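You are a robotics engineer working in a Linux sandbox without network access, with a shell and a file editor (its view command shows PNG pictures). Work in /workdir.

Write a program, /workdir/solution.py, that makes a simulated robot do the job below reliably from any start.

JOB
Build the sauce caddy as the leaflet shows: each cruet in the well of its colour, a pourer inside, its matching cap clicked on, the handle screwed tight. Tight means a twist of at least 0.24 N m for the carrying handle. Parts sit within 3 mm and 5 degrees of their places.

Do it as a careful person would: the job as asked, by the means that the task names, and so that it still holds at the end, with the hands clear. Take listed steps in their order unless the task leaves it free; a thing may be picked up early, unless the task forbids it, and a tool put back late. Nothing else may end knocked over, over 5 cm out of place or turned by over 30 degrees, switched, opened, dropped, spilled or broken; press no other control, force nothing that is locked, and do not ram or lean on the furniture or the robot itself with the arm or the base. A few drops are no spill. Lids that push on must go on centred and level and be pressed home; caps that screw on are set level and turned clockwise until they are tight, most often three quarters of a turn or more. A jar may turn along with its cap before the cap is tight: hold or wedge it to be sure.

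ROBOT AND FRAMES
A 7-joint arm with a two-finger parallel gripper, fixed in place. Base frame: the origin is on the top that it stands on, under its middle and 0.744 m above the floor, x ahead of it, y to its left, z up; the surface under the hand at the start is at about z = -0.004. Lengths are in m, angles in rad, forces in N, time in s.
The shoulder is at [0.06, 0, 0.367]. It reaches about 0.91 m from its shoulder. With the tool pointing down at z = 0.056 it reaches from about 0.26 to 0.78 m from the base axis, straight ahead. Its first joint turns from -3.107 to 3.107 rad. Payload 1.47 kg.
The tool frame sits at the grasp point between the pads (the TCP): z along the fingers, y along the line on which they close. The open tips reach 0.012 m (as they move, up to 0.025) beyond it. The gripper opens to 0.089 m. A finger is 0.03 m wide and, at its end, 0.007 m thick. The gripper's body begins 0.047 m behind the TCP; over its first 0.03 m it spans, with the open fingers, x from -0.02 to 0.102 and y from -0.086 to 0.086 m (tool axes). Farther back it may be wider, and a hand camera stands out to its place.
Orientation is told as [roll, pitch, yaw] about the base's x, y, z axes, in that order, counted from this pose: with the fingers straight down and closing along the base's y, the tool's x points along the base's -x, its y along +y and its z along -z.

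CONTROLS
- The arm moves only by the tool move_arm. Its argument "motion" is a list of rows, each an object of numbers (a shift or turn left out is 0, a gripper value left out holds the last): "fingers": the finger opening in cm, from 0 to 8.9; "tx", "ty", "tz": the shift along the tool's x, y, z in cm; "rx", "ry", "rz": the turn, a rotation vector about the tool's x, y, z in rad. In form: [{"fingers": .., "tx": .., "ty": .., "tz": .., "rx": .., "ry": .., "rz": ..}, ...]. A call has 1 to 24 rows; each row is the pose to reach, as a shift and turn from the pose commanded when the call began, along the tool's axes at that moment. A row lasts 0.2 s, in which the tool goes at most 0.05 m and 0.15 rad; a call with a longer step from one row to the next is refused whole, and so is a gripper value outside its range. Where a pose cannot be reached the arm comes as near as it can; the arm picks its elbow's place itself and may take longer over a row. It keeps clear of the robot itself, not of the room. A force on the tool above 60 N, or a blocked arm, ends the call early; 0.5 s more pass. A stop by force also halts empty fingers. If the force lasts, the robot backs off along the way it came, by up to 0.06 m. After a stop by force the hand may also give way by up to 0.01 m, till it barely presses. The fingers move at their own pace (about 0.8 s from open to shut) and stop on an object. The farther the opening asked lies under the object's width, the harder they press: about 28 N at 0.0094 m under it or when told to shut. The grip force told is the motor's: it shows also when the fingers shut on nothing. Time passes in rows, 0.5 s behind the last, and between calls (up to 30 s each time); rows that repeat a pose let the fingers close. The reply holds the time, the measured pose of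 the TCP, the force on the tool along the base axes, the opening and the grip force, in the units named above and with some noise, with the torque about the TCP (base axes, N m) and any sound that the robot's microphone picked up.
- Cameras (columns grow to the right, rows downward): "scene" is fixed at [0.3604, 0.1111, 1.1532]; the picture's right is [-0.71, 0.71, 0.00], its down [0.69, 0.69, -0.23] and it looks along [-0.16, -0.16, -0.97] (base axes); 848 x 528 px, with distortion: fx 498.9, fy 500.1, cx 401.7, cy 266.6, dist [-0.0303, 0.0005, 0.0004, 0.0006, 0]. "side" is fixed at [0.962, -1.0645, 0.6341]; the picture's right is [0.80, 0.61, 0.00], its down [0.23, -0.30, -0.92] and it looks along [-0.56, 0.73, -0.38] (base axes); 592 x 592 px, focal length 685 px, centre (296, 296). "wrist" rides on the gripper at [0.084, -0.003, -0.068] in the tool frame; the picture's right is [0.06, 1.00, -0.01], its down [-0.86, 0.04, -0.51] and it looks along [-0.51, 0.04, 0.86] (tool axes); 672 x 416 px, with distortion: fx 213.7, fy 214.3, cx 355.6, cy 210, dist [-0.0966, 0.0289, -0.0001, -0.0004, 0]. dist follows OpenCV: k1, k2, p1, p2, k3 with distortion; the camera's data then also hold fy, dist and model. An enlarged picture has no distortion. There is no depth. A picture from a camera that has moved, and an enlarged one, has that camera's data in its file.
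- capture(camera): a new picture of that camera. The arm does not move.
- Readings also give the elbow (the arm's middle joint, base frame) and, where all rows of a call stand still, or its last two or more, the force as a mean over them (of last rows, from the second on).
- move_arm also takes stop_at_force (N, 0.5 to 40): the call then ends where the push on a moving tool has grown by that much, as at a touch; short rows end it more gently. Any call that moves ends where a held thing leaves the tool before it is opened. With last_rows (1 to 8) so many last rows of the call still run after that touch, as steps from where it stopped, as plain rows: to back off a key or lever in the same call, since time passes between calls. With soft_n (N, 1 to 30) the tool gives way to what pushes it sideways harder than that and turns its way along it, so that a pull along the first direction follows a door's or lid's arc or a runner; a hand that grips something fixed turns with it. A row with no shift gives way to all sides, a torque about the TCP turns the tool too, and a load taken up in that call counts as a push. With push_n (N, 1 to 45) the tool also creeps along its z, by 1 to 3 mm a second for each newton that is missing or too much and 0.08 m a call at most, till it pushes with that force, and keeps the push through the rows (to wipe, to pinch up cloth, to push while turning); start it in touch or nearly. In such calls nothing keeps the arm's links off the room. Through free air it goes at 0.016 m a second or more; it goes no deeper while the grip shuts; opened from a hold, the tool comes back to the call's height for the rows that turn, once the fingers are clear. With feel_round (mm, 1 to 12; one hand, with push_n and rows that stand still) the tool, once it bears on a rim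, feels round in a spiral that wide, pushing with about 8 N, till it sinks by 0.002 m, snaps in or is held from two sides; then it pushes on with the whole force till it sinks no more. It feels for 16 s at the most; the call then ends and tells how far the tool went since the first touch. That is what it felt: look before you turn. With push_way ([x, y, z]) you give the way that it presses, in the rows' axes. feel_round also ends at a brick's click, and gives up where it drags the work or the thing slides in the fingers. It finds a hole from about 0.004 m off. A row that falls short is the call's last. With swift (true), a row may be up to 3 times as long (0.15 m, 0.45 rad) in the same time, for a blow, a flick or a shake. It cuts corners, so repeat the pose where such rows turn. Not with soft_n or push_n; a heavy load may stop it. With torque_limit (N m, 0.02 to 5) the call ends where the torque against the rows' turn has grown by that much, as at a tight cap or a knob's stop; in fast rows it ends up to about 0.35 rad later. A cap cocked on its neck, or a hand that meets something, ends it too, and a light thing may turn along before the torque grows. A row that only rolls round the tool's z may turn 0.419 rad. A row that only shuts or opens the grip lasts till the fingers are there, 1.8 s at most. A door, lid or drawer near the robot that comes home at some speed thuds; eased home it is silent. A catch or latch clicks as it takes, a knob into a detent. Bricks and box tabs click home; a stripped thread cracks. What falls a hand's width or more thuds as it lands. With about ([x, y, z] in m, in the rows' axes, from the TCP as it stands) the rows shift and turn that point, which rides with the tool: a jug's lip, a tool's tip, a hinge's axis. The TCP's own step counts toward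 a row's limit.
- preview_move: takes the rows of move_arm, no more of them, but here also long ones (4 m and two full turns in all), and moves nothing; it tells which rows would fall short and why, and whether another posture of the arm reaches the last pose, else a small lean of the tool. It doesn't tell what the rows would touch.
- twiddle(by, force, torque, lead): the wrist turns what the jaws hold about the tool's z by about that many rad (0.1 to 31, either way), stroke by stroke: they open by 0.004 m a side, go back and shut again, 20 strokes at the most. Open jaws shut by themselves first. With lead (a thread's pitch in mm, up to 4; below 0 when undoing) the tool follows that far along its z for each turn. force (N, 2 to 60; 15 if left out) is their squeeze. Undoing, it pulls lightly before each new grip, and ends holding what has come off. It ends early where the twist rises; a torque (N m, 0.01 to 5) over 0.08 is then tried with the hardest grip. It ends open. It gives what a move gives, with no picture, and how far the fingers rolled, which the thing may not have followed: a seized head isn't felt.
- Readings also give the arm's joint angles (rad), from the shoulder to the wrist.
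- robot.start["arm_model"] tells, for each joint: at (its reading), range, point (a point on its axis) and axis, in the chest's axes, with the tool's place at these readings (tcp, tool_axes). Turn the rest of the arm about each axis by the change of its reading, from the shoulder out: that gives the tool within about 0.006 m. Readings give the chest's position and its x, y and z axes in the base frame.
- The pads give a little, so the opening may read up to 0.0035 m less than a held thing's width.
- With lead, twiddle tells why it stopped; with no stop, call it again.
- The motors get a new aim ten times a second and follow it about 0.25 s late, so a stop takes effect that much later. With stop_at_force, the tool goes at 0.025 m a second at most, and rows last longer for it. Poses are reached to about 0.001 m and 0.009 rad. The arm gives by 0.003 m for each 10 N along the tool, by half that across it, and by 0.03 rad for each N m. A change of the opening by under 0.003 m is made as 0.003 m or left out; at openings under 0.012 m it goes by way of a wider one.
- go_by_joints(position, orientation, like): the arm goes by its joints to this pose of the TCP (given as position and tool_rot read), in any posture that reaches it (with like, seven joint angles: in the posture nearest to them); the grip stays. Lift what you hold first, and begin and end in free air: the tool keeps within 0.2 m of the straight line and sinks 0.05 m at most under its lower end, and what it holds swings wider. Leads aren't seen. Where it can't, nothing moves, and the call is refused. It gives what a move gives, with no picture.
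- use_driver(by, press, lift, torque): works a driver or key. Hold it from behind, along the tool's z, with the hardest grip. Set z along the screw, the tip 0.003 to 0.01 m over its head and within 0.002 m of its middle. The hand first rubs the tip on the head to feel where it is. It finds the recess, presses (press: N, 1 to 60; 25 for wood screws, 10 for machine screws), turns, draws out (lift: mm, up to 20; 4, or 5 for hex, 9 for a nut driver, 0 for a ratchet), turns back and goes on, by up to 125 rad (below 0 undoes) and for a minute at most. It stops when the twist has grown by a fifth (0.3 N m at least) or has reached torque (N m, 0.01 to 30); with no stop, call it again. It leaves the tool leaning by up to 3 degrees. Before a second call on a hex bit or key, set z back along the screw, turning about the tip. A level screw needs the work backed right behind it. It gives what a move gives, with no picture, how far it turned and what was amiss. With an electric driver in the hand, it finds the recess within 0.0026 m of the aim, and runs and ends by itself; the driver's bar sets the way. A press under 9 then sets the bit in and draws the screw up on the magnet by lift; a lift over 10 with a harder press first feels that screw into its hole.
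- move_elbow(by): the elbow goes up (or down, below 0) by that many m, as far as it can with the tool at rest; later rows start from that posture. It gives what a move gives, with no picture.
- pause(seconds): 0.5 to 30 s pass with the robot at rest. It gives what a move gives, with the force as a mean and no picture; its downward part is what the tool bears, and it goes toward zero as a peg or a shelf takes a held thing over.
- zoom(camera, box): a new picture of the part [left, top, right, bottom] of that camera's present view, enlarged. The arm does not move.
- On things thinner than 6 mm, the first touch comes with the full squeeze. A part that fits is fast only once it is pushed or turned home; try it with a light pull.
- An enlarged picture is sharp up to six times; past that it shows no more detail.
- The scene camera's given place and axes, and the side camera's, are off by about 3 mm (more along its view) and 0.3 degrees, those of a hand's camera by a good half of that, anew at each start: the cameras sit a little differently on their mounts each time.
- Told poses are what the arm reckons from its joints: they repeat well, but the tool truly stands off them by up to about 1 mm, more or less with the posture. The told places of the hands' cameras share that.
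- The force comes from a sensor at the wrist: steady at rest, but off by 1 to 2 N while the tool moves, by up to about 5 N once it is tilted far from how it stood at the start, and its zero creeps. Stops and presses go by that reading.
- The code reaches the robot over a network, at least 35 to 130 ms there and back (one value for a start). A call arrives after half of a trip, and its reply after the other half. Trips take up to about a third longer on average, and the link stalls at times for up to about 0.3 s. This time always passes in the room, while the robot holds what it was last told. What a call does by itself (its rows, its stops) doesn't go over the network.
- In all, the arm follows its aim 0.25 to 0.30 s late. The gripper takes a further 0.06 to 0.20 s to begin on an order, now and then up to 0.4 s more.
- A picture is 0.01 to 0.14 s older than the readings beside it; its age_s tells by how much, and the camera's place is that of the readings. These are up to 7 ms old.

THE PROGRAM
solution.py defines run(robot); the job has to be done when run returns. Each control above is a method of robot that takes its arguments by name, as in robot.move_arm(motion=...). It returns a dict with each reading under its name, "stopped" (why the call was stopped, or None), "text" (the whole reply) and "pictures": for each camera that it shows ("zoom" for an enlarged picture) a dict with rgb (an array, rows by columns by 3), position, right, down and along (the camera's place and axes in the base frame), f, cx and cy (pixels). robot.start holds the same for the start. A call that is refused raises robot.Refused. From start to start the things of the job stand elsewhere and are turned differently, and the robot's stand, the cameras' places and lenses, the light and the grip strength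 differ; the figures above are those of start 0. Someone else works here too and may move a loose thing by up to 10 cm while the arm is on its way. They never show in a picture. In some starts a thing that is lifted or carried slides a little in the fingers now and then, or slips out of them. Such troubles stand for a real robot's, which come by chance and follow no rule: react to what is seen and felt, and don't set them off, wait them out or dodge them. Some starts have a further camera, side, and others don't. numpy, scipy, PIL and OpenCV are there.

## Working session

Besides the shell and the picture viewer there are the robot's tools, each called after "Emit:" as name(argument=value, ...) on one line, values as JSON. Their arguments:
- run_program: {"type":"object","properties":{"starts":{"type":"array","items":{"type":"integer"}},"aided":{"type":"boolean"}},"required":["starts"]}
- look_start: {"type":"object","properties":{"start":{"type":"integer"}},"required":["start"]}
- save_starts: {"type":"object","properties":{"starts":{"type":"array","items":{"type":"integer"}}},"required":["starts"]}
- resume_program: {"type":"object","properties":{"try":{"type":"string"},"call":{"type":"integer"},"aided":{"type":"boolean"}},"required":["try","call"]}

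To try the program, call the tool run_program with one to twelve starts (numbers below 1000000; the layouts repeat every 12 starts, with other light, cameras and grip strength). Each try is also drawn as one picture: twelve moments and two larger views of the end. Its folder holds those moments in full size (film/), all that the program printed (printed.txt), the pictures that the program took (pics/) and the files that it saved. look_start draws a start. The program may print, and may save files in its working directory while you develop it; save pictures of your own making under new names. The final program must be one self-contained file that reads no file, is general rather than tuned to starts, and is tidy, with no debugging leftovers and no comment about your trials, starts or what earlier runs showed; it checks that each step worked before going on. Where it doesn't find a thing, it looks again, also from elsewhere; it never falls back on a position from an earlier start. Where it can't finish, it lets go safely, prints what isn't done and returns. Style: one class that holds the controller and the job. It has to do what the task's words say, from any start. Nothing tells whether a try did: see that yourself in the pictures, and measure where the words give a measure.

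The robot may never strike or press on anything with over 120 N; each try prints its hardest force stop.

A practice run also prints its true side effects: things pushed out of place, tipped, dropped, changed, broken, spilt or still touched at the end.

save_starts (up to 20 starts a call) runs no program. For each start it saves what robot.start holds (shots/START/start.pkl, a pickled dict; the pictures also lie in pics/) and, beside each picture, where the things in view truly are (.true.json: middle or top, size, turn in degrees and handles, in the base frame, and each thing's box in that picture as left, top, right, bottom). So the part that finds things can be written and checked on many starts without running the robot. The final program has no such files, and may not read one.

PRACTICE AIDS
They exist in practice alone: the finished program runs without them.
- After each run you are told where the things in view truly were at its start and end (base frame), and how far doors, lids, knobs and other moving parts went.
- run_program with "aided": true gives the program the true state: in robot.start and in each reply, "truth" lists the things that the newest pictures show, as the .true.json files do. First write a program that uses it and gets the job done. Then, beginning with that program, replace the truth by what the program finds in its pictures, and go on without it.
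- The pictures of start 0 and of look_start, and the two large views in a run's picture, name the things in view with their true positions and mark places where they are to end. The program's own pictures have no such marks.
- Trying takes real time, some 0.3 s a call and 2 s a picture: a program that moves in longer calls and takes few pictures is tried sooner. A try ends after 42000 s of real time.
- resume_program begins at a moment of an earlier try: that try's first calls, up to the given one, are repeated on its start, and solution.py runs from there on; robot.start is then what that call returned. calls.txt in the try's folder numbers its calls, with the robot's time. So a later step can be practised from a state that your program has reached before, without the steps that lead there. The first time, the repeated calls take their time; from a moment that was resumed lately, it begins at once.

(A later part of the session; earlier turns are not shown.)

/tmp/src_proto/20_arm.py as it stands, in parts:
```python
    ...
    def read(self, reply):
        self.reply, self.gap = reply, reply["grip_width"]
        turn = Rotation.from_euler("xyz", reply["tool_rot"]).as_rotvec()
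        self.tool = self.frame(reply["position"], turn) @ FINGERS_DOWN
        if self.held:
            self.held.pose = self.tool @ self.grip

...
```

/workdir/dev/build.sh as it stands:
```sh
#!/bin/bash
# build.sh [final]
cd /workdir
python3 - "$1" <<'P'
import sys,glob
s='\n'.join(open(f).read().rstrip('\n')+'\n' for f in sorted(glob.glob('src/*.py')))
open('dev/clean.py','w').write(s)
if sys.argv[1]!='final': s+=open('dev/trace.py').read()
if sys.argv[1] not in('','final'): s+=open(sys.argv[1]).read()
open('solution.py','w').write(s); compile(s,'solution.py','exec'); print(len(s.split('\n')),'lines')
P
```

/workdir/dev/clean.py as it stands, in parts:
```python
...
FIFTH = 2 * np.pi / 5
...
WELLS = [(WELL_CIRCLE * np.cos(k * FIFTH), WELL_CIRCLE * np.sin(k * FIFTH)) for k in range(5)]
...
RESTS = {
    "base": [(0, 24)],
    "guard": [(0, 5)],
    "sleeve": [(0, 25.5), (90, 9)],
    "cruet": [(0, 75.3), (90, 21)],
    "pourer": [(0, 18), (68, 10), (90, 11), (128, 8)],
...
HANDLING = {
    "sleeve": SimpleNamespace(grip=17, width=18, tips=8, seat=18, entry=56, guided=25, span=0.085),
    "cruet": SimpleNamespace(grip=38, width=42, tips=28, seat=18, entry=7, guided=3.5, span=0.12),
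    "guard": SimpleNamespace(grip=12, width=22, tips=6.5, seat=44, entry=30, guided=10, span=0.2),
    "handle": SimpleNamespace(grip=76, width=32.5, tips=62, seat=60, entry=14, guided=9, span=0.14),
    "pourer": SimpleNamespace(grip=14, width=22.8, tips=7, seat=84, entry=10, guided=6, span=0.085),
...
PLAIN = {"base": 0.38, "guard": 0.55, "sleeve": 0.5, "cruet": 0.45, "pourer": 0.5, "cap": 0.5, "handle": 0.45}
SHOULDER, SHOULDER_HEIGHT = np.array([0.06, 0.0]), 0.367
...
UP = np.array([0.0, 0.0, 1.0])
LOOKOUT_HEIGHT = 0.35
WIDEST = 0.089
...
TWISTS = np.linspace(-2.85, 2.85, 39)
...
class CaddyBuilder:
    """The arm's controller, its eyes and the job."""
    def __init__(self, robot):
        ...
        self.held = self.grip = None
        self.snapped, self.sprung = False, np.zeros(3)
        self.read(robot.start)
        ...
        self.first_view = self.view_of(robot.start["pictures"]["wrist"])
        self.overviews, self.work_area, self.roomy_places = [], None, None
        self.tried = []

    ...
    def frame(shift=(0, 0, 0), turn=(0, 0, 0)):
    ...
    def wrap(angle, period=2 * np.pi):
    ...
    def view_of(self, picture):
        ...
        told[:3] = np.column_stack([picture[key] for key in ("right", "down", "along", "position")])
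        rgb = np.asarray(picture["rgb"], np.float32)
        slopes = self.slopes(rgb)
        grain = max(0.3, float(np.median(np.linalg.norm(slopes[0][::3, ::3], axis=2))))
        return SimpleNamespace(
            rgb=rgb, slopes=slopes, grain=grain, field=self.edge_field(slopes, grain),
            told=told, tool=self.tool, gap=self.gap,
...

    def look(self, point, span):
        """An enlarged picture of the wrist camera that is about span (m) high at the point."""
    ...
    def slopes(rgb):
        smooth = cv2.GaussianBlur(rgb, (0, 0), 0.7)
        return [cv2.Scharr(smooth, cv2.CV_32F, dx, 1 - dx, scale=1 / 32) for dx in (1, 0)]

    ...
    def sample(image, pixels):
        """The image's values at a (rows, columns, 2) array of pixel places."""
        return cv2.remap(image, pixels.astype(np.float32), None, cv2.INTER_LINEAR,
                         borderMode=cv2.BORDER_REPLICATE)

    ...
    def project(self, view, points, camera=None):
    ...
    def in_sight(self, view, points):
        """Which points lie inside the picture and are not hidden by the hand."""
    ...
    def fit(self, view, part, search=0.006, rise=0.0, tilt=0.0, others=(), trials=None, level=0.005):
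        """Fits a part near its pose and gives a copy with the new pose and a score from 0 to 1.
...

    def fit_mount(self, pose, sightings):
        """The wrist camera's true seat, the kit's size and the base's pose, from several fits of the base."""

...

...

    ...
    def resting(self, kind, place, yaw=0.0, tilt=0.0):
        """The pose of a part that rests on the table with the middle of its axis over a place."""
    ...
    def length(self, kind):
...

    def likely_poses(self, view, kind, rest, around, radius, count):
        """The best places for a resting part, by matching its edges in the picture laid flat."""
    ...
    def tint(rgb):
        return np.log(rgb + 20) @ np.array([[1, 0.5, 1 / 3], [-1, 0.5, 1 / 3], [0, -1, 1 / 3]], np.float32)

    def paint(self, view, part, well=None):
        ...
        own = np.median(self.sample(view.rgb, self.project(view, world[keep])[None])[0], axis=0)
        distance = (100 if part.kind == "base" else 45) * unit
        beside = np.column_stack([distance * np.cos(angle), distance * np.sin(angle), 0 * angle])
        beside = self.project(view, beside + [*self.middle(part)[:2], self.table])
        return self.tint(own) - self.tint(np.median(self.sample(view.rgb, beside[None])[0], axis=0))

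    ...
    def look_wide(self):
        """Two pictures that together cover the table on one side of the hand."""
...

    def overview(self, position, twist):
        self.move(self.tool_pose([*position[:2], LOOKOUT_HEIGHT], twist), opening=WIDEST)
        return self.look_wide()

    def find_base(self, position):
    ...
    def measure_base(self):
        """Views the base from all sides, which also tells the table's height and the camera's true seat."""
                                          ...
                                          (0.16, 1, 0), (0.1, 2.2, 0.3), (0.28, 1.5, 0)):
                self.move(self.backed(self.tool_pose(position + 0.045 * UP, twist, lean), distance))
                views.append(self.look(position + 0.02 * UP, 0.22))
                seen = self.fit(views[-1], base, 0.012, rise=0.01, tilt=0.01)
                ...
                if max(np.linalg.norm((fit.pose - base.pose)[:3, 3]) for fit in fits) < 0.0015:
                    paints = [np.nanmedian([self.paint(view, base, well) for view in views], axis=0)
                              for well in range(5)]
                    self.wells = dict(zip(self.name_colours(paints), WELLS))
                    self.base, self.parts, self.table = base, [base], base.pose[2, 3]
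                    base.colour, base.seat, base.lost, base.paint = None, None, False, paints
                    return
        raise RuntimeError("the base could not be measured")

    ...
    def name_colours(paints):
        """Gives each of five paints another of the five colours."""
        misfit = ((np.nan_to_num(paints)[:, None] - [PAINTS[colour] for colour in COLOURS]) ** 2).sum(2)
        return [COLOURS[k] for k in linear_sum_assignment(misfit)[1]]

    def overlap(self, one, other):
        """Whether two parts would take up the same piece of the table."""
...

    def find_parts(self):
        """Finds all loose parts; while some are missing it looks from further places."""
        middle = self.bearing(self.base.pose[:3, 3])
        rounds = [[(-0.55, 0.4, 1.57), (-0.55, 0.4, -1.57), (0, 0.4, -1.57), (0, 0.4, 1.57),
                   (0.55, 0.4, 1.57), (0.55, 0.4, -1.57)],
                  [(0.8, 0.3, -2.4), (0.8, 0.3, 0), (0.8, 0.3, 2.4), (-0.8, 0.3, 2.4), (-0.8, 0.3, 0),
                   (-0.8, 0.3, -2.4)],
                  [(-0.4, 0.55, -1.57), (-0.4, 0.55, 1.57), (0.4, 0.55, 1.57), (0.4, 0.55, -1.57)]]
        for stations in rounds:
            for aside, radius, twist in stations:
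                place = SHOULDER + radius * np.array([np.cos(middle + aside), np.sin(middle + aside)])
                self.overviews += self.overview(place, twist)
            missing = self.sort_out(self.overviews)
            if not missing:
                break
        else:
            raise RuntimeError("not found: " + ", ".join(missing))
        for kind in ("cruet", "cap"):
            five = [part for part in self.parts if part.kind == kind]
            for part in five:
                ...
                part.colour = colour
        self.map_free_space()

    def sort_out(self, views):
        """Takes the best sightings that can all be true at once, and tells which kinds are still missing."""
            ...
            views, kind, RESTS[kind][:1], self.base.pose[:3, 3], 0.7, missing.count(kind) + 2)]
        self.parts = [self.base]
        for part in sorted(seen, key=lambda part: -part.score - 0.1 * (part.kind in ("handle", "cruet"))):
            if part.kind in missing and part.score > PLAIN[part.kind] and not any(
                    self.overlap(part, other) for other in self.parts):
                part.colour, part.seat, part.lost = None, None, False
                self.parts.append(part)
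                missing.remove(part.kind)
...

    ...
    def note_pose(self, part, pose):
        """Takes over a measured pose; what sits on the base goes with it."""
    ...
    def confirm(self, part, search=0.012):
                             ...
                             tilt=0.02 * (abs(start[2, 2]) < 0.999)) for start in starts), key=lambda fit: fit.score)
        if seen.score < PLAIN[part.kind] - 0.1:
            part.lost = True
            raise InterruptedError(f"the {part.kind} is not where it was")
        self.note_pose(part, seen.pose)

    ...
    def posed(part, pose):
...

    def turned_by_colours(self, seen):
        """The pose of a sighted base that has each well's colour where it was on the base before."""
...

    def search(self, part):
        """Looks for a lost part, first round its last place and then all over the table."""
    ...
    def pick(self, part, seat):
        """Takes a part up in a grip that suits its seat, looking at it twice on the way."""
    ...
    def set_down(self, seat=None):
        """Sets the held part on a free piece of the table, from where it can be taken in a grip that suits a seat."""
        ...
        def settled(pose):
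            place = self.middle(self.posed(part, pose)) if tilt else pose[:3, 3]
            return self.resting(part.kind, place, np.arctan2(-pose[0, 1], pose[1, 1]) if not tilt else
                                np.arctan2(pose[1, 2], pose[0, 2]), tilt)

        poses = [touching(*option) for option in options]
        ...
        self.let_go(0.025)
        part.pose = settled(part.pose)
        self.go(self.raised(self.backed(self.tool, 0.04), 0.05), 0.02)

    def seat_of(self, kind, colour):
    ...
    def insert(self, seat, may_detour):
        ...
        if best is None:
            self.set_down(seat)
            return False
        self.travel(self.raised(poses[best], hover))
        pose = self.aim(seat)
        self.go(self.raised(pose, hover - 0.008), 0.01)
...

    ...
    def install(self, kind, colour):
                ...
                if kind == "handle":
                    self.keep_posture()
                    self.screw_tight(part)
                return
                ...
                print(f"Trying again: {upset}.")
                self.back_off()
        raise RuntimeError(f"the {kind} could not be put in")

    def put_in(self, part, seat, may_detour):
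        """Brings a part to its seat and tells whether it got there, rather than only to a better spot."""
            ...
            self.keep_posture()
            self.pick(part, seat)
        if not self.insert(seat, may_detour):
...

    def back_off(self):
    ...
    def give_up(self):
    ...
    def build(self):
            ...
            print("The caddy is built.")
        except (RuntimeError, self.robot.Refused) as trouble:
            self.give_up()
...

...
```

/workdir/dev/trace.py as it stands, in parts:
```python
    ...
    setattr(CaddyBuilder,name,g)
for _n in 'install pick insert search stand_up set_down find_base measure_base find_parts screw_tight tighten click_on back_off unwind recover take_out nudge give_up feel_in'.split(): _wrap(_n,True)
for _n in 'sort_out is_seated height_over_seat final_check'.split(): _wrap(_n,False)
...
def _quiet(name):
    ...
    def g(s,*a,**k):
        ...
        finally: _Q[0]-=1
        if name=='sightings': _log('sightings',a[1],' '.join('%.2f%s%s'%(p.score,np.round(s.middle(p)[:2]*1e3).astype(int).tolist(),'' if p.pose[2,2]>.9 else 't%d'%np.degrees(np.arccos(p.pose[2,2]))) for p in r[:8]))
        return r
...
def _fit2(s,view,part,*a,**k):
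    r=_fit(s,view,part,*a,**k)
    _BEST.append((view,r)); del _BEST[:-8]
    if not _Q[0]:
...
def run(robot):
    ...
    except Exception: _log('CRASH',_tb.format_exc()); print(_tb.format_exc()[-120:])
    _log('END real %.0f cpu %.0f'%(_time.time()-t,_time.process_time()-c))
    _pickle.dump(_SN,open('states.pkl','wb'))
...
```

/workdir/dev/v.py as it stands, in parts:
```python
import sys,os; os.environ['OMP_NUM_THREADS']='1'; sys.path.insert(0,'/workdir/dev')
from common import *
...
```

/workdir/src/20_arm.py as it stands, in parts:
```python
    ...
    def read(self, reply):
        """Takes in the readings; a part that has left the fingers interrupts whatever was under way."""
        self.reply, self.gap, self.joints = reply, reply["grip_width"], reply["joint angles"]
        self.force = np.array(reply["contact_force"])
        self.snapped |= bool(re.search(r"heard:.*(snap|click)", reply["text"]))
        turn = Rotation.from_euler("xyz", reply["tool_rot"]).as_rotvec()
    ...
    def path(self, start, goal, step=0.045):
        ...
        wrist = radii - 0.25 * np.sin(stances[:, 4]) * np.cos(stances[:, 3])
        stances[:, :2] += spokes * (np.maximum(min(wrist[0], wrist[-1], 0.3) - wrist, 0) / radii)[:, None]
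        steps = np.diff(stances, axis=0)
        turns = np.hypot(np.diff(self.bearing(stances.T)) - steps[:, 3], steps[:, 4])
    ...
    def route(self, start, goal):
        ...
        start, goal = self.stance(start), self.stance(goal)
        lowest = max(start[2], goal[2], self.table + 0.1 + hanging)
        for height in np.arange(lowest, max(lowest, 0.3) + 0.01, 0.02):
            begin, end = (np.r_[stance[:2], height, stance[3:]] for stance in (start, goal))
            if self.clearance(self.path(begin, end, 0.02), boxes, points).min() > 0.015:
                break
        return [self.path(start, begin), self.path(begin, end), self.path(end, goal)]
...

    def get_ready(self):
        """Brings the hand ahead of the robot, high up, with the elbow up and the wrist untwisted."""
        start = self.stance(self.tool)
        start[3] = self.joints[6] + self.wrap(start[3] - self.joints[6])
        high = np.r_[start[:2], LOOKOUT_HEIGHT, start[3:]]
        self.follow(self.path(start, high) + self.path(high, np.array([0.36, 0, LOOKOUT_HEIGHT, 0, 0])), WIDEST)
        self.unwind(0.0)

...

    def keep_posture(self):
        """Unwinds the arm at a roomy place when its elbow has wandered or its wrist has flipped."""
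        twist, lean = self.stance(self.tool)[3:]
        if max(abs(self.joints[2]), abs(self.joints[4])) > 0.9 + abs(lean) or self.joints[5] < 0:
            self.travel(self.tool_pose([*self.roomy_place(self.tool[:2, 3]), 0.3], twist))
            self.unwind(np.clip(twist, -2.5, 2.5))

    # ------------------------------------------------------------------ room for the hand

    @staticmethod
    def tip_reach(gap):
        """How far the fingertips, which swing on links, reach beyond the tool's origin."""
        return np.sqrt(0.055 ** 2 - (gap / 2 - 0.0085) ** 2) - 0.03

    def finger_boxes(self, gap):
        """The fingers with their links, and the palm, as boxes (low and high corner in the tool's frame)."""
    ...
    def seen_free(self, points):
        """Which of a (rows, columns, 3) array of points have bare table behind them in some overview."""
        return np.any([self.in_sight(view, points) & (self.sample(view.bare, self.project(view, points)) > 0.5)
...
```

```bash
cd /workdir && cp -r src /tmp/src_015 && cat dev/ed.py && cat > /tmp/e1.py <<'P'
import sys; sys.path.insert(0,'/workdir/dev')
from ed import *
# --- arm
rep('''        self.reply, self.gap, self.joints = reply, reply["grip_width"], reply["joint angles"]
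        self.force = np.array(reply["contact_force"])
''','''        self.reply, self.gap = reply, reply["grip_width"]
        self.joints, self.force = np.array(reply["joint angles"]), np.array(reply["contact_force"])
        self.knocks += "leant on" in reply["text"]
''')
rep('self.snapped, self.sprung = False, np.zeros(3)','self.snapped, self.sprung, self.knocks = False, np.zeros(3), 0')
rep('''        stances[:, :2] += spokes * (np.maximum(min(wrist[0], wrist[-1], 0.3) - wrist, 0) / radii)[:, None]
''','''        least = np.minimum(np.linspace(wrist[0], wrist[-1], 200), 0.21 + 0.36 * stances[:, 2])
        stances[:, :2] += spokes * (np.maximum(least - wrist, 0) / radii)[:, None]
''')
rep('''        lowest = max(start[2], goal[2], self.table + 0.1 + hanging)
        for height in np.arange(lowest, max(lowest, 0.3) + 0.01, 0.02):
            begin, end = (np.r_[stance[:2], height, stance[3:]] for stance in (start, goal))
            if self.clearance(self.path(begin, end, 0.02), boxes, points).min() > 0.015:
''','''        for height in self.table + hanging + np.arange(0.105, 0.2, 0.015):
            begin, end = (np.r_[stance[:2], max(height, stance[2]), stance[3:]] for stance in (start, goal))
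            room = self.clearance(self.path(begin, end, 0.015), boxes, points)
            if room.min() > 0.01 and room[3:-3].min(initial=1) > 0.02:
''')
meth('travel','''    def cruise(self, poses, opening=None):
        """Follows poses through free air, keeping the posture, and tells whether the tool got to the last."""
        for stretch in np.array_split(poses, len(poses) // 11 + 1):
            start = self.stance(self.tool)
            if not self.follow(stretch, opening):
                self.follow(self.path(self.stance(self.tool), start, 0.02)[:2])
                return False
            self.keep_posture()
        return True

    def travel(self, goal, opening=None):
        up, across, down = self.route(self.tool, goal)
        if len(up) > 1 or abs(up[-1] - self.tool).max() > 0.005:
            self.go(up[-1])
        if not self.cruise(across, opening):
            raise InterruptedError("the hand did not get where it was sent")
        if abs(down[-1] - across[-1]).max() > 0.005:
            self.go(down[-1])
''')
meth('get_ready','''    def get_ready(self):
        """Brings the hand ahead of the robot, high up, with the wrist untwisted."""
        start = self.stance(self.tool)
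        start[3] = self.joints[6] + self.wrap(start[3] - self.joints[6])
        high = np.r_[start[:2], LOOKOUT_HEIGHT, start[3:]]
        self.cruise(self.path(start, high) + self.path(high, np.array([0.39, 0, LOOKOUT_HEIGHT, 0, 0])), WIDEST)
''')
meth('unwind','')
meth('keep_posture','''    def keep_posture(self):
        """Swings the elbow, which wanders sideways as the hand moves, back over the line to the wrist."""
        for _ in range(4):
            swing = self.joints[2]
            if abs(swing) < 0.25:
                return
            like = self.joints + np.clip(swing, -0.45, 0.45) * np.array([1, 0, -1, 0, 0, 0, 0])
            try:
                self.read(self.robot.go_by_joints(position=list(self.reply["position"]),
                                                  orientation=list(self.reply["tool_rot"]), like=like.tolist()))
            except self.robot.Refused:
                return
            if abs(self.joints[2]) > abs(swing) - 0.1:
                return
''')
rep('if len(up) > 1 or abs(up[-1]','if abs(up[-1]')
# --- vision
rep('''        rgb = np.asarray(picture["rgb"], np.float32)
        slopes = self.slopes(rgb)
        grain = max(0.3, float(np.median(np.linalg.norm(slopes[0][::3, ::3], axis=2))))
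        return SimpleNamespace(
            rgb=rgb, slopes=slopes, grain=grain,''','''        rgb = np.ascontiguousarray(picture["rgb"], np.uint8)
        slopes = self.slopes(rgb)
        grain = max(19.0, float(np.median(np.linalg.norm(slopes[0][::3, ::3], axis=2))))
        return SimpleNamespace(
            rgb=rgb, slopes=np.int16(slopes), grain=grain,''')
rep('''        smooth = cv2.GaussianBlur(rgb, (0, 0), 0.7)
        return [cv2.Scharr(smooth, cv2.CV_32F, dx, 1 - dx, scale=1 / 32) for dx in (1, 0)]''','''        """The colour gradients along the columns and the rows, in 64ths of a level for each pixel."""
        smooth = cv2.GaussianBlur(np.float32(rgb), (0, 0), 0.7)
        return [cv2.Scharr(smooth, cv2.CV_32F, dx, 1 - dx, scale=2) for dx in (1, 0)]''')
rep('''        return cv2.remap(image, pixels.astype(np.float32), None, cv2.INTER_LINEAR,
                         borderMode=cv2.BORDER_REPLICATE)''','''        return np.float32(cv2.remap(image, np.float32(pixels), None, cv2.INTER_LINEAR, borderMode=cv2.BORDER_REPLICATE))''')
rep('return np.log(rgb + 20) @','return np.log(np.float32(rgb) + 20) @')
meth('sightings','''    def appraise(self, views, seed, others):
        """A sighting as rated by all views that have it in sight, with its colours.

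        Its evidence grows with each edge that is there and shrinks with each that is missing.
        """
        fits = [self.fit(view, seed, 0.0025, others=others) for view in views
                if self.in_sight(view, self.middle(seed)[None])[0]]
        fits = sorted((fit for fit in fits if fit.shown > 0.5), key=lambda fit: -fit.score)
        wells = {"base": range(5), "cruet": [None], "cap": [None]}.get(seed.kind, [])
        paints = [[self.paint(fit.match.view, fit, well) for well in wells] for fit in fits[:3]]
        return SimpleNamespace(
            kind=seed.kind, pose=seed.pose, colour=None, seat=None, lost=False,
            paint=np.ma.filled(np.ma.median(np.ma.masked_invalid(paints), axis=0), 0) if wells and fits else None,
            score=np.average([0.4] + [fit.score for fit in fits[:3]], weights=[0.3] + [fit.shown for fit in fits[:3]]),
            evidence=sum((fit.match.weights - 0.4).sum() for fit in fits))

    def sightings(self, views, kind, rests, around, radius, count, others=()):
        """Where the views show a part of a kind, best first."""
        seeds = [self.fit(view, SimpleNamespace(kind=kind, pose=pose), 0.002, others=others)
                 for view in views for rest in rests
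                 for pose in self.likely_poses(view, kind, rest, around, radius, count)]
        found = []
        for seed in sorted(seeds, key=lambda seed: -seed.score * seed.shown ** 0.5):
            if seed.score > 0.38 and seed.shown > 0.5 and not any(
                    np.linalg.norm(self.middle(seed) - self.middle(other)) < 0.008
                    and seed.pose[:3, 2] @ other.pose[:3, 2] > 0.96 for other in found):
                found.append(self.appraise(views, seed, others))
        return sorted(found, key=lambda part: -part.score)
''')
# --- survey
meth('overview','''    def overview(self, position, twist):
        self.cruise(self.path(self.stance(self.tool), np.array([*position[:2], LOOKOUT_HEIGHT, twist, 0])))
        return self.look_wide()
''')
rep('''                self.move(self.backed(self.tool_pose(position + 0.045 * UP, twist, lean), distance))
''','''                pose = self.backed(self.tool_pose(position + 0.045 * UP, twist, lean), distance)
                self.cruise(self.path(self.stance(self.tool), self.stance(pose)))
''')
rep('''                    paints = [np.nanmedian([self.paint(view, base, well) for view in views], axis=0)
                              for well in range(5)]
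                    self.wells = dict(zip(self.name_colours(paints), WELLS))
                    self.base, self.parts, self.table = base, [base], base.pose[2, 3]
                    base.colour, base.seat, base.lost, base.paint = None, None, False, paints
                    return
''','''                    self.table = base.pose[2, 3]
                    self.base = self.appraise(views, base, ())
                    self.parts, self.wells = [self.base], dict(zip(self.name_colours(self.base.paint), WELLS))
                    return
''')
rep('misfit = ((np.nan_to_num(paints)[:, None] -','misfit = ((np.vstack(paints)[:, None] -')
meth('find_parts','''    def find_parts(self):
        """Finds all loose parts and tells their colours apart."""
        views, middle = [], self.bearing(self.base.pose[:3, 3])
        for aside, twist in ((-0.65, 1.57), (-0.65, -1.57), (0, -1.57), (0, 1.57), (0.7, 1.57), (0.7, -1.57)):
            views += self.overview(SHOULDER + 0.38 * np.array([np.cos(middle + aside), np.sin(middle + aside)]), twist)
        missing = self.sort_out(views)
        self.map_bare_table(views)
        views.clear()
        self.map_work_area()
        for kind in missing:
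            part = SimpleNamespace(kind=kind, pose=self.base.pose, colour=None, seat=None, lost=True, paint=None)
            self.search(part, nearby=False)
            self.parts.append(part)
            self.map_work_area()
        for kind in ("cruet", "cap"):
            five = [part for part in self.parts if part.kind == kind]
            for part, colour in zip(five, self.name_colours([part.paint for part in five])):
                part.colour = colour
''')
rep('''        self.parts = [self.base]
        for part in sorted(seen''','''        for part in sorted(seen''')
rep('''                part.colour, part.seat, part.lost = None, None, False
''','')
meth('map_free_space','''    def map_work_area(self):
        """Notes the area over which the kit lies, and where in it the hand has room."""
        self.work_area = ConvexHull(np.r_[self.obstacles()[:, :2], [SHOULDER]]).equations
        places = np.array([SHOULDER + radius * np.array([np.cos(angle), np.sin(angle)])
                           for radius in np.arange(0.31, 0.53, 0.035) for angle in np.arange(-2, 2, 0.035 / radius)])
        beyond = self.beyond_work_area(places)
        self.roomy_places = places[beyond <= max(-0.05, np.sort(beyond)[15])]

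    def map_bare_table(self, views):
        """Keeps of some views only what in them looks like the table round the parts."""
        tints = (self.tint(cv2.blur(view.rgb, (5, 5))) for view in views)
        if not self.overviews:
            beside = np.vstack([self.ring_round(part, 0.1 if part is self.base else 0.04) for part in self.parts])
            self.table_tints = np.vstack([self.tint(self.sample(
                cv2.blur(view.rgb, (5, 5)), self.project(view, beside)[None])[0][self.in_sight(view, beside)])
                for view in views])
        usual = np.median(self.table_tints, axis=0)
        spread = np.maximum(5 * np.median(abs(self.table_tints - usual), axis=0), [0.04, 0.06, 0.2])
        for view, tint in zip(views, tints):
            bare = np.uint8(cv2.blur(np.float32((abs(tint - usual) < spread).all(2)), (15, 15)) > 0.8)
            self.overviews.append(SimpleNamespace(**{**vars(view), "rgb": None, "slopes": None, "field": None}, bare=bare))
''')
rep('''        distance = (100 if part.kind == "base" else 45) * unit
        beside = np.column_stack([distance * np.cos(angle), distance * np.sin(angle), 0 * angle])
        beside = self.project(view, beside + [*self.middle(part)[:2], self.table])
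''','''        beside = self.project(view, self.ring_round(part, (100 if part.kind == "base" else 45) * unit))
''')
rep('''    def likely_poses(''','''    def ring_round(self, part, radius):
        """Points on the table round a part."""
        angle = np.linspace(0, 2 * np.pi, 24, endpoint=False)
        return [*self.middle(part)[:2], self.table] + radius * np.column_stack([np.cos(angle), np.sin(angle), 0 * angle])

    def likely_poses(''')
rep('self.overviews, self.work_area, self.roomy_places = [], None, None','self.overviews, self.table_tints, self.work_area, self.roomy_places = [], None, None, None')
# --- job
rep('''        if seen.score < PLAIN[part.kind] - 0.1:
            part.lost = True
            raise InterruptedError(f"the {part.kind} is not where it was")''','''        if seen.score < PLAIN[part.kind] - (0.1 if part is self.base else 0.02):
            part.lost = True
            raise InterruptedError(f"the {part.kind} is not where it was")''')
meth('is_same','''    def may_be(self, part, seen):
        """Whether a sighting can be the part: on a free piece of the table, and of its colour."""
        loose = [other for other in self.others(part) if other.seat is None and other is not self.held]
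        if any(self.overlap(seen, other) for other in loose):
            return False
        if self.beyond_work_area(self.middle(seen)) > 0.01 + 0.4 * self.seen_free(self.ring_round(seen, 0.04)[None]).mean():
            return False
        return part.paint is None or seen.paint is None or part is min(
            [part] + [other for other in loose if other.kind == part.kind],
            key=lambda other: np.linalg.norm(other.paint - seen.paint))
''')
meth('turned_by_colours','''    def inspect(self, part, place):
        """Looks at a place closely from several sides, and tells whether the part is there, in whatever pose."""
        place, views, others = np.r_[place[:2], self.table + self.length(part.kind) / 2], [], self.others(part)
        for twists in np.array_split(TWISTS * (-1 if self.stance(self.tool)[3] > 0 else 1), 4):
            poses = [self.backed(self.tool_pose(place, twist, lean), back) for twist in twists[2:-2]
                     for lean in (0, -0.3, 0.3) for back in (0.1, 0.14, 0.2)]
            cost = self.awkwardness(poses, self.gap, part, self.raised) + [10 * pose[2, 3] for pose in poses]
            best = self.best_pose(poses, np.where(cost < 15, cost, np.inf), self.raised, 0.0)
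            if best is not None:
                self.travel(poses[best])
                views.append(self.look(place, HANDLING[part.kind].span + 0.03))
        seen = self.sightings(views, part.kind, RESTS[part.kind], place, 0.035, 2, others)
        for other in seen[:4]:
            if abs(other.pose[2, 2]) < 0.1:
                about = self.frame(self.middle(other), np.pi * UP) @ self.frame(-self.middle(other))
                seen.append(self.appraise(views, self.posed(other, about @ other.pose), others))
        seen = [other for other in seen if other.score > PLAIN[part.kind] + 0.03 and self.may_be(part, other)]
        if seen:
            best = max(seen, key=lambda other: other.evidence)
            self.note_pose(part, best.pose)
            part.paint = best.paint if part.paint is None else part.paint
        return bool(seen)
''')
meth('search','''    def search(self, part, nearby=True):
        """Looks for a lost part, first round its last place and then all over the table."""
        around, places = np.r_[self.middle(part)[:2], self.table + 0.02], self.roomy_places
        bearings, radii = self.bearing(places.T), np.linalg.norm(places - SHOULDER, axis=1)
        outposts = places[[(bearings + radii).argmax(), (radii - bearings).argmax(), radii.argmax()]]
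        stations = [(self.roomy_place(around), 0.2), (self.roomy_place(around), 0.45)] * nearby + [
            (place, 0.9) for place in sorted(outposts, key=lambda place: np.linalg.norm(place - self.tool[:2, 3]))]
        inspected = []
        for place, radius in stations:
            views = []
            for twist in np.array([2.4, 0.8, -0.8, -2.4]) * (1 if self.stance(self.tool)[3] > 0 else -1):
                self.travel(self.tool_pose([*place, min(0.2 + radius / 5, 0.33)], twist), None if self.held else WIDEST)
                views += [self.look(around, 0.3)] if radius < 0.3 else self.look_wide()
            self.map_bare_table(views)
            hints = self.sightings(views, part.kind, RESTS[part.kind], around, radius, 6, self.others(part))
            views.clear()
            tries = len(inspected) + 3
            for hint in hints:
                spot = self.middle(hint)
                if (hint.score < PLAIN[part.kind] - 0.1 * (part is not self.base) or not self.may_be(part, hint)
                        or any(np.linalg.norm((spot - other)[:2]) < 0.025 for other in inspected)):
                    continue
                if part is self.base:
                    fifths = np.argmin([np.linalg.norm(np.roll(hint.paint, -k, axis=0) - part.paint) for k in range(5)])
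                    return self.note_pose(part, hint.pose @ self.frame(turn=fifths * FIFTH * UP))
                if len(inspected) < tries:
                    inspected.append(spot)
                    if self.inspect(part, spot):
                        return
        raise RuntimeError(f"the {part.kind} was not found")
''')
rep('''            place = self.middle(self.posed(part, pose)) if tilt else pose[:3, 3]
            return self.resting(part.kind, place, np.arctan2(-pose[0, 1], pose[1, 1]) if not tilt else
                                np.arctan2(pose[1, 2], pose[0, 2]), tilt)
''','''            return self.resting(part.kind, self.middle(self.posed(part, pose)), np.arctan2(*pose[1::-1, 2]), tilt)
''')
rep('''        part.pose = settled(part.pose)
        self.go(self.raised(self.backed(self.tool, 0.04), 0.05), 0.02)
''','''        part.pose, part.lost = settled(part.pose), True
        self.go(self.raised(self.backed(self.tool, 0.04), 0.05), 0.02)
''')
rep('''            self.set_down(seat)
            return False''','''            self.set_down(seat)
            self.set_fingers(WIDEST)
            self.inspect(part, self.middle(part))
            return False''')
rep('''                    self.keep_posture()
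                    self.screw_tight''','''                    self.screw_tight''')
rep('''            self.keep_posture()
            self.pick(''','''            self.pick(''')
rep('''                self.back_off()
        raise RuntimeError(f"the {kind} could not''','''                self.back_off()
                if self.knocks > 2:
                    raise RuntimeError("the arm keeps meeting something") from upset
        raise RuntimeError(f"the {kind} could not''')
P
python3 /tmp/e1.py && dev/build.sh && sed -n '/def get_ready/,/room for the hand/p' src/20_arm.py
```

```text
import glob
def rep(a,b,n=1):
    hits=[f for f in glob.glob('/workdir/src/*.py') if a in open(f).read()]
    c=sum(open(f).read().count(a) for f in hits)
    assert c==n or (n==0 and c),(c,a)
    for f in hits:
        s=open(f).read().replace(a,b); open(f,'w').write(s)
def meth(name,text):
    import re
    for f in glob.glob('/workdir/src/*.py'):
        s=open(f).read()
        m=re.search(r'(    @staticmethod\n)?    def %s\(.*?(?=\n    @staticmethod|\n    def |\n    # ---|\n\ndef |\Z)'%name,s,re.S)
        if m:
            open(f,'w').write(s[:m.start()]+(text.strip('\n')+'\n' if text else '')+s[m.end()+(0 if text else 1):]); return
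    raise KeyError(name)
1464 lines
    def get_ready(self):
        """Brings the hand ahead of the robot, high up, with the wrist untwisted."""
        start = self.stance(self.tool)
        start[3] = self.joints[6] + self.wrap(start[3] - self.joints[6])
        high = np.r_[start[:2], LOOKOUT_HEIGHT, start[3:]]
        self.cruise(self.path(start, high) + self.path(high, np.array([0.39, 0, LOOKOUT_HEIGHT, 0, 0])), WIDEST)

    def keep_posture(self):
        """Swings the elbow, which wanders sideways as the hand moves, back over the line to the wrist."""
        for _ in range(4):
            swing = self.joints[2]
            if abs(swing) < 0.25:
                return
            like = self.joints + np.clip(swing, -0.45, 0.45) * np.array([1, 0, -1, 0, 0, 0, 0])
            try:
                self.read(self.robot.go_by_joints(position=list(self.reply["position"]),
                                                  orientation=list(self.reply["tool_rot"]), like=like.tolist()))
            except self.robot.Refused:
                return
            if abs(self.joints[2]) > abs(swing) - 0.1:
                return

    # ------------------------------------------------------------------ room for the hand
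```

```bash
cd /workdir && cat > /tmp/e2.py <<'P'
import sys; sys.path.insert(0,'/workdir/dev')
from ed import *
rep('''            self.set_fingers(WIDEST)
            self.inspect''','''            self.inspect''')
rep('''            for hint in hints:
''','''            for hint in sorted(hints, key=lambda hint: 0.15 * np.linalg.norm(self.middle(hint) - around) * nearby
                               + 0.5 * max(self.beyond_work_area(self.middle(hint)), 0) - hint.score):
''')
rep('''        except (RuntimeError, self.robot.Refused) as trouble:''','''        except (RuntimeError, InterruptedError, self.robot.Refused) as trouble:''')
P
python3 /tmp/e2.py
python3 - <<'P'
s=open('/workdir/dev/trace.py').read()
s=s.replace("install pick insert search","install pick insert inspect search")
s=s.replace("'%.2f%s%s'%(p.score,","'%.2f/%d%s%s'%(p.score,p.evidence,").replace("'t%d'%np.degrees(np.arccos(p.pose[2,2])))","'t%dy%d'%(np.degrees(np.arccos(np.clip(p.pose[2,2],-1,1))),np.degrees(np.arctan2(p.pose[1,2],p.pose[0,2]))))")
s=s.replace("_BEST.append((view,r)); del _BEST[:-8]","_BEST.append((SimpleNamespace(n=view.n),_light(r,('match',)))); del _BEST[:-8]")
s=s.replace("_log('END real %.0f cpu %.0f'%(_time.time()-t,_time.process_time()-c))","import resource; _log('END real %.0f cpu %.0f MB %d'%(_time.time()-t,_time.process_time()-c,resource.getrusage(0).ru_maxrss/1e3))")
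open('/workdir/dev/trace.py','w').write(s)
P
cat > dev/t_drop.py <<'P'

def _drop(b,part,rng):
    places=b.roomy_places[np.linalg.norm(b.roomy_places-b.base.pose[:2,3],axis=1)>0.16]
    place=places[rng.integers(len(places))]; tw=np.clip(b.stance(b.tool)[3],-2,2)
    b.travel(b.tool_pose([*place,rng.uniform(0.14,0.22)],tw,rng.uniform(0.1,0.7)))
    d=np.r_[rng.normal(0,0.012,2),0]
    b.held=None; b.follow([b.frame(d*k)@b.tool for k in (1,2,3)],b.gap+0.02)
    part.pose=b.tool@b.grip; part.pose=b.resting(part.kind,b.middle(part)); part.lost=True
    print('dropped',part.kind,b.middle(part).round(3))
def _truth(b,robot,part):
    t=robot.capture(camera='scene').get('truth') or []
    t=t['things'] if isinstance(t,dict) else t
    t=[x for x in t if x['name'].endswith(part.kind) and (part.colour or '') in x['name']]
    if t:
        x=min(t,key=lambda x:np.linalg.norm(x['centre']-b.middle(part))); _log('TRUTH',{k:v for k,v in x.items() if k not in('box','handles')},'mine',b.middle(part),part)
def _run(robot):
    b=CaddyBuilder(robot); b.get_ready(); b.measure_base(); b.find_parts()
    rng=np.random.default_rng(int(b.scale*1e5))
    for kind in KINDS:
        ps=[p for p in b.parts if p.kind==kind and p.pose[2,2]>.9 or kind=='handle'==p.kind]
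        if not ps: continue
        part=ps[rng.integers(len(ps))]; seat=b.seat_of(kind,part.colour or ('red' if kind=='pourer' else None)); b.tried=[]; dropped=False
        try:
            for attempt in range(8):
                try:
                    for o in b.parts:
                        if o.lost: b.search(o)
                    if dropped and (part.pose[2,2]>.9 or kind=='handle'): print('RECOVERED',kind,attempt); break
                    if not b.held: b.pick(part,seat)
                    if not dropped: dropped=True; _drop(b,part,rng); continue
                    b.set_down(seat); b.inspect(part,b.middle(part))
                except InterruptedError as e: print('upset',e); b.back_off()
            else: raise RuntimeError('attempts')
        except RuntimeError as e:
            print('FAILED',kind,e); b.give_up(); b.back_off(); robot.capture(camera='scene')
            if part.lost: b.parts.remove(part)
KINDS='cap pourer sleeve cruet cap pourer'.split()
P
dev/build.sh dev/t_drop.py
```

```text
1501 lines
```

Emit:
run_program(starts=[123,124,131,120])

```text
start 123: the program ran to its end; ended at 188 s after 108 calls; force stops 0; side effects: none; picture: runs/017_start123/film.png
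truly, at the start (base frame, m): round caddy base middle [0.279, -0.288, 0.039], turned -84.0 degrees; steel sleeve middle [0.37, -0.455, 0.013], turned 180.0 degrees; five-ring guard middle [0.325, -0.575, 0.008], turned -18.0 degrees; white cruet middle [0.277, 0.015, 0.04], turned -112.0 degrees; pourer middle [0.097, -0.485, 0.015], turned -22.0 degrees; black cruet middle [0.223, -0.105, 0.04], turned -93.0 degrees; pourer middle [0.149, -0.682, 0.015], turned 55.0 degrees; yellow cruet middle [0.397, -0.189, 0.04], turned -25.0 degrees; pourer middle [0.144, -0.377, 0.015], turned -78.0 degrees; red cruet middle [0.153, -0.166, 0.04], turned 153.0 degrees; pourer middle [0.299, -0.069, 0.015], turned -109.0 degrees; green cruet middle [0.443, -0.07, 0.04], turned 15.0 degrees; pourer middle [0.116, -0.255, 0.015], turned 156.0 degrees; carrying handle middle [0.405, -0.358, 0.016], turned -114.0 degrees; white cruet cap middle [0.297, 0.123, 0.017], turned 179.0 degrees; black cruet cap middle [0.141, -0.564, 0.017], turned 141.0 degrees
truly, at the end (base frame, m): round caddy base middle [0.279, -0.288, 0.039], turned -84.0 degrees; steel sleeve middle [0.37, -0.455, 0.013], turned 180.0 degrees; five-ring guard middle [0.325, -0.575, 0.008], turned -18.0 degrees; white cruet middle [0.277, 0.015, 0.04], turned -112.0 degrees; pourer middle [0.097, -0.485, 0.015], turned -22.0 degrees; black cruet middle [0.223, -0.105, 0.04], turned -93.0 degrees; pourer middle [0.149, -0.682, 0.015], turned 55.0 degrees; yellow cruet middle [0.397, -0.189, 0.04], turned -25.0 degrees; pourer middle [0.144, -0.377, 0.015], turned -78.0 degrees; red cruet middle [0.152, -0.166, 0.04], turned 153.0 degrees; pourer middle [0.299, -0.069, 0.015], turned -109.0 degrees; green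 cruet middle [0.443, -0.07, 0.04], turned 15.0 degrees; pourer middle [0.116, -0.255, 0.015], turned 156.0 degrees; carrying handle middle [0.405, -0.358, 0.016], turned -114.0 degrees; white cruet cap middle [0.297, 0.123, 0.017], turned 179.0 degrees; black cruet cap middle [0.141, -0.564, 0.017], turned 141.0 degrees
dropped cap [ 0.322 -0.129  0.018]
FAILED cap the cap is out of reach
ion.from_euler('xyz',r['tool_rot']).as_rotvec())@FINGERS_DOWN
                       ~^^^^^^^^^^^^
KeyError: 'position'

start 124: the program ran to its end; ended at 876 s after 670 calls; force stops 0; side effects: none; picture: runs/017_start124/film.png
truly, at the start (base frame, m): round caddy base middle [0.303, -0.292, 0.03], turned -99.0 degrees; steel sleeve middle [0.089, -0.513, 0.005], turned -5.0 degrees; five-ring guard middle [0.397, -0.59, 0.0], turned 6.0 degrees; white cruet middle [0.251, -0.433, 0.031], turned 65.0 degrees; pourer middle [0.207, -0.558, 0.006], turned -147.0 degrees; black cruet middle [0.275, -0.018, 0.031], turned 98.0 degrees; pourer middle [0.155, -0.204, 0.006], turned 141.0 degrees; yellow cruet middle [0.339, 0.081, 0.031], turned -119.0 degrees; pourer middle [0.413, 0.067, 0.006], turned -86.0 degrees; red cruet middle [0.35, -0.13, 0.031], turned 174.0 degrees; pourer middle [0.371, -0.475, 0.006], turned -15.0 degrees; green cruet middle [0.184, -0.056, 0.031], turned -116.0 degrees; pourer middle [0.144, -0.452, 0.006], turned 26.0 degrees; carrying handle middle [-0.028, -0.569, 0.008], turned 156.0 degrees; white cruet cap middle [0.108, -0.366, 0.008], turned -113.0 degrees; black cruet cap middle [0.423, -0.064, 0.008], turned -51.0 degrees
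truly, at the end (base frame, m): round caddy base middle [0.303, -0.292, 0.03], turned -99.0 degrees; steel sleeve middle [0.214, -0.495, 0.005], turned -107.0 degrees; five-ring guard middle [0.397, -0.59, 0.0], turned 6.0 degrees; white cruet middle [0.252, -0.433, 0.031], turned 65.0 degrees; pourer middle [0.207, -0.558, 0.006], turned -147.0 degrees; black cruet middle [0.275, -0.018, 0.031], turned 98.0 degrees; pourer middle [0.155, -0.204, 0.006], turned 141.0 degrees; yellow cruet middle [0.339, 0.081, 0.031], turned -119.0 degrees; pourer middle [0.191, -0.375, 0.006], turned 178.0 degrees; red cruet middle [0.35, -0.13, 0.031], turned 174.0 degrees; pourer middle [0.371, -0.475, 0.006], turned -15.0 degrees; green cruet middle [0.096, -0.316, 0.031], turned -127.0 degrees; pourer middle [0.144, -0.452, 0.006], turned 26.0 degrees; carrying handle middle [-0.028, -0.569, 0.008], turned 156.0 degrees; white cruet cap middle [0.108, -0.366, 0.008], turned -113.0 degrees; black cruet cap middle [0.06, -0.73, 0.008], turned -123.0 degrees
dropped cap [ 0.09  -0.437  0.007]
RECOVERED cap 3
dropped pourer [ 0.181 -0.479  0.005]
upset the hand did not get where it was sent
upset the hand did not get where it was sent
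upset the hand did not get where it was sent
RECOVERED pourer 5
dropped sleeve [ 0.181 -0.436  0.004]
RECOVERED sleeve 3
dropped cruet [ 0.021 -0.445  0.03 ]
RECOVERED cruet 3
dropped cap [ 0.132 -0.464  0.007]
upset the hand did not get where it was sent
upset the hand did not get where it was sent
upset the hand did not get where it was sent
upset the hand did not get where it was sent
upset the hand did not get where it was sent
upset the hand did not get where it was sent
upset the hand did not get where it was sent
FAILED cap attempts
ion.from_euler('xyz',r['tool_rot']).as_rotvec())@FINGERS_DOWN
                       ~^^^^^^^^^^^^
KeyError: 'position'

start 131: the program ran to its end; ended at 417 s after 242 calls; force stops 0; side effects: none; picture: runs/017_start131/film.png
truly, at the start (base frame, m): round caddy base middle [0.422, 0.032, 0.026], turned -60.0 degrees; steel sleeve middle [0.463, -0.155, 0.004], turned -23.0 degrees; five-ring guard middle [0.634, -0.071, -0.001], turned -43.0 degrees; white cruet middle [0.368, 0.213, 0.027], turned -11.0 degrees; pourer middle [0.404, -0.152, 0.005], turned 106.0 degrees; black cruet middle [0.095, 0.273, 0.027], turned 61.0 degrees; pourer middle [0.429, -0.285, 0.005], turned 12.0 degrees; yellow cruet middle [0.203, 0.04, 0.027], turned -118.0 degrees; pourer middle [0.626, -0.267, 0.005], turned -47.0 degrees; red cruet middle [0.258, -0.093, 0.027], turned -46.0 degrees; pourer middle [0.227, 0.287, 0.005], turned -65.0 degrees; green cruet middle [0.274, 0.172, 0.027], turned -74.0 degrees; pourer middle [0.251, 0.226, 0.005], turned 23.0 degrees; carrying handle middle [0.372, -0.373, 0.007], turned -30.0 degrees; white cruet cap middle [0.539, -0.205, 0.007], turned -77.0 degrees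; black cruet cap middle [0.31, -0.276, 0.007], turned -9.0 degrees
truly, at the end (base frame, m): round caddy base middle [0.422, 0.032, 0.026], turned -60.0 degrees; steel sleeve middle [0.463, -0.155, 0.004], turned -23.0 degrees; five-ring guard middle [0.634, -0.071, -0.001], turned -43.0 degrees; white cruet middle [0.368, 0.213, 0.027], turned -11.0 degrees; pourer middle [0.404, -0.152, 0.005], turned 106.0 degrees; black cruet middle [0.095, 0.273, 0.027], turned 61.0 degrees; pourer middle [0.429, -0.285, 0.005], turned 12.0 degrees; yellow cruet middle [0.203, 0.04, 0.027], turned -118.0 degrees; pourer middle [0.626, -0.267, 0.005], turned -47.0 degrees; red cruet middle [0.258, -0.093, 0.027], turned -46.0 degrees; pourer middle [0.425, -0.378, 0.002], turned -100.0 degrees; green cruet middle [0.274, 0.172, 0.027], turned -74.0 degrees; pourer middle [0.251, 0.226, 0.005], turned 23.0 degrees; carrying handle middle [0.37, -0.376, 0.006], turned -111.0 degrees; white cruet cap middle [0.539, -0.205, 0.007], turned -77.0 degrees; black cruet cap middle [0.31, -0.276, 0.007], turned -9.0 degrees
dropped cap [ 0.425 -0.252  0.006]
RECOVERED cap 2
dropped pourer [ 0.421 -0.279  0.004]
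FAILED pourer there is no room to set the pourer down
ion.from_euler('xyz',r['tool_rot']).as_rotvec())@FINGERS_DOWN
                       ~^^^^^^^^^^^^
KeyError: 'position'

start 120: the program ran to its end; ended at 359 s after 184 calls; force stops 0; side effects: none; picture: runs/017_start120/film.png
truly, at the start (base frame, m): round caddy base middle [0.284, 0.102, 0.036], turned -37.0 degrees; steel sleeve middle [0.2, -0.094, 0.01], turned 53.0 degrees; five-ring guard middle [0.554, -0.08, 0.005], turned -34.0 degrees; white cruet middle [0.433, 0.156, 0.037], turned -173.0 degrees; pourer middle [0.457, -0.282, 0.012], turned 0.0 degrees; black cruet middle [0.194, 0.233, 0.037], turned 27.0 degrees; pourer middle [0.339, -0.179, 0.012], turned 40.0 degrees; yellow cruet middle [0.366, -0.124, 0.037], turned -26.0 degrees; pourer middle [0.144, 0.356, 0.012], turned -15.0 degrees; red cruet middle [0.186, 0.404, 0.037], turned 67.0 degrees; pourer middle [0.238, 0.312, 0.012], turned -26.0 degrees; green cruet middle [0.077, 0.302, 0.037], turned 16.0 degrees; pourer middle [0.207, -0.292, 0.012], turned 141.0 degrees; carrying handle middle [0.407, -0.05, 0.014], turned 32.0 degrees; white cruet cap middle [0.416, -0.19, 0.014], turned -23.0 degrees; black cruet cap middle [0.077, 0.4, 0.014], turned -94.0 degrees
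truly, at the end (base frame, m): round caddy base middle [0.284, 0.102, 0.036], turned -37.0 degrees; steel sleeve middle [0.2, -0.094, 0.01], turned 53.0 degrees; five-ring guard middle [0.554, -0.08, 0.005], turned -34.0 degrees; white cruet middle [0.433, 0.156, 0.037], turned -173.0 degrees; pourer middle [0.457, -0.282, 0.012], turned 0.0 degrees; black cruet middle [0.194, 0.233, 0.037], turned 27.0 degrees; pourer middle [0.339, -0.179, 0.012], turned 40.0 degrees; yellow cruet middle [0.366, -0.124, 0.037], turned -26.0 degrees; pourer middle [0.144, 0.356, 0.012], turned -15.0 degrees; red cruet middle [0.186, 0.404, 0.037], turned 67.0 degrees; pourer middle [0.238, 0.312, 0.012], turned -26.0 degrees; green cruet middle [0.077, 0.302, 0.037], turned 16.0 degrees; pourer middle [0.207, -0.292, 0.012], turned 141.0 degrees; carrying handle middle [0.408, -0.044, 0.013], turned 116.0 degrees; white cruet cap middle [0.52, -0.025, 0.016], turned 77.0 degrees; black cruet cap middle [0.077, 0.4, 0.014], turned -94.0 degrees
dropped cap [ 0.337 -0.073  0.014]
FAILED cap the cap was not found
ion.from_euler('xyz',r['tool_rot']).as_rotvec())@FINGERS_DOWN
                       ~^^^^^^^^^^^^
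KeyError: 'position'
```

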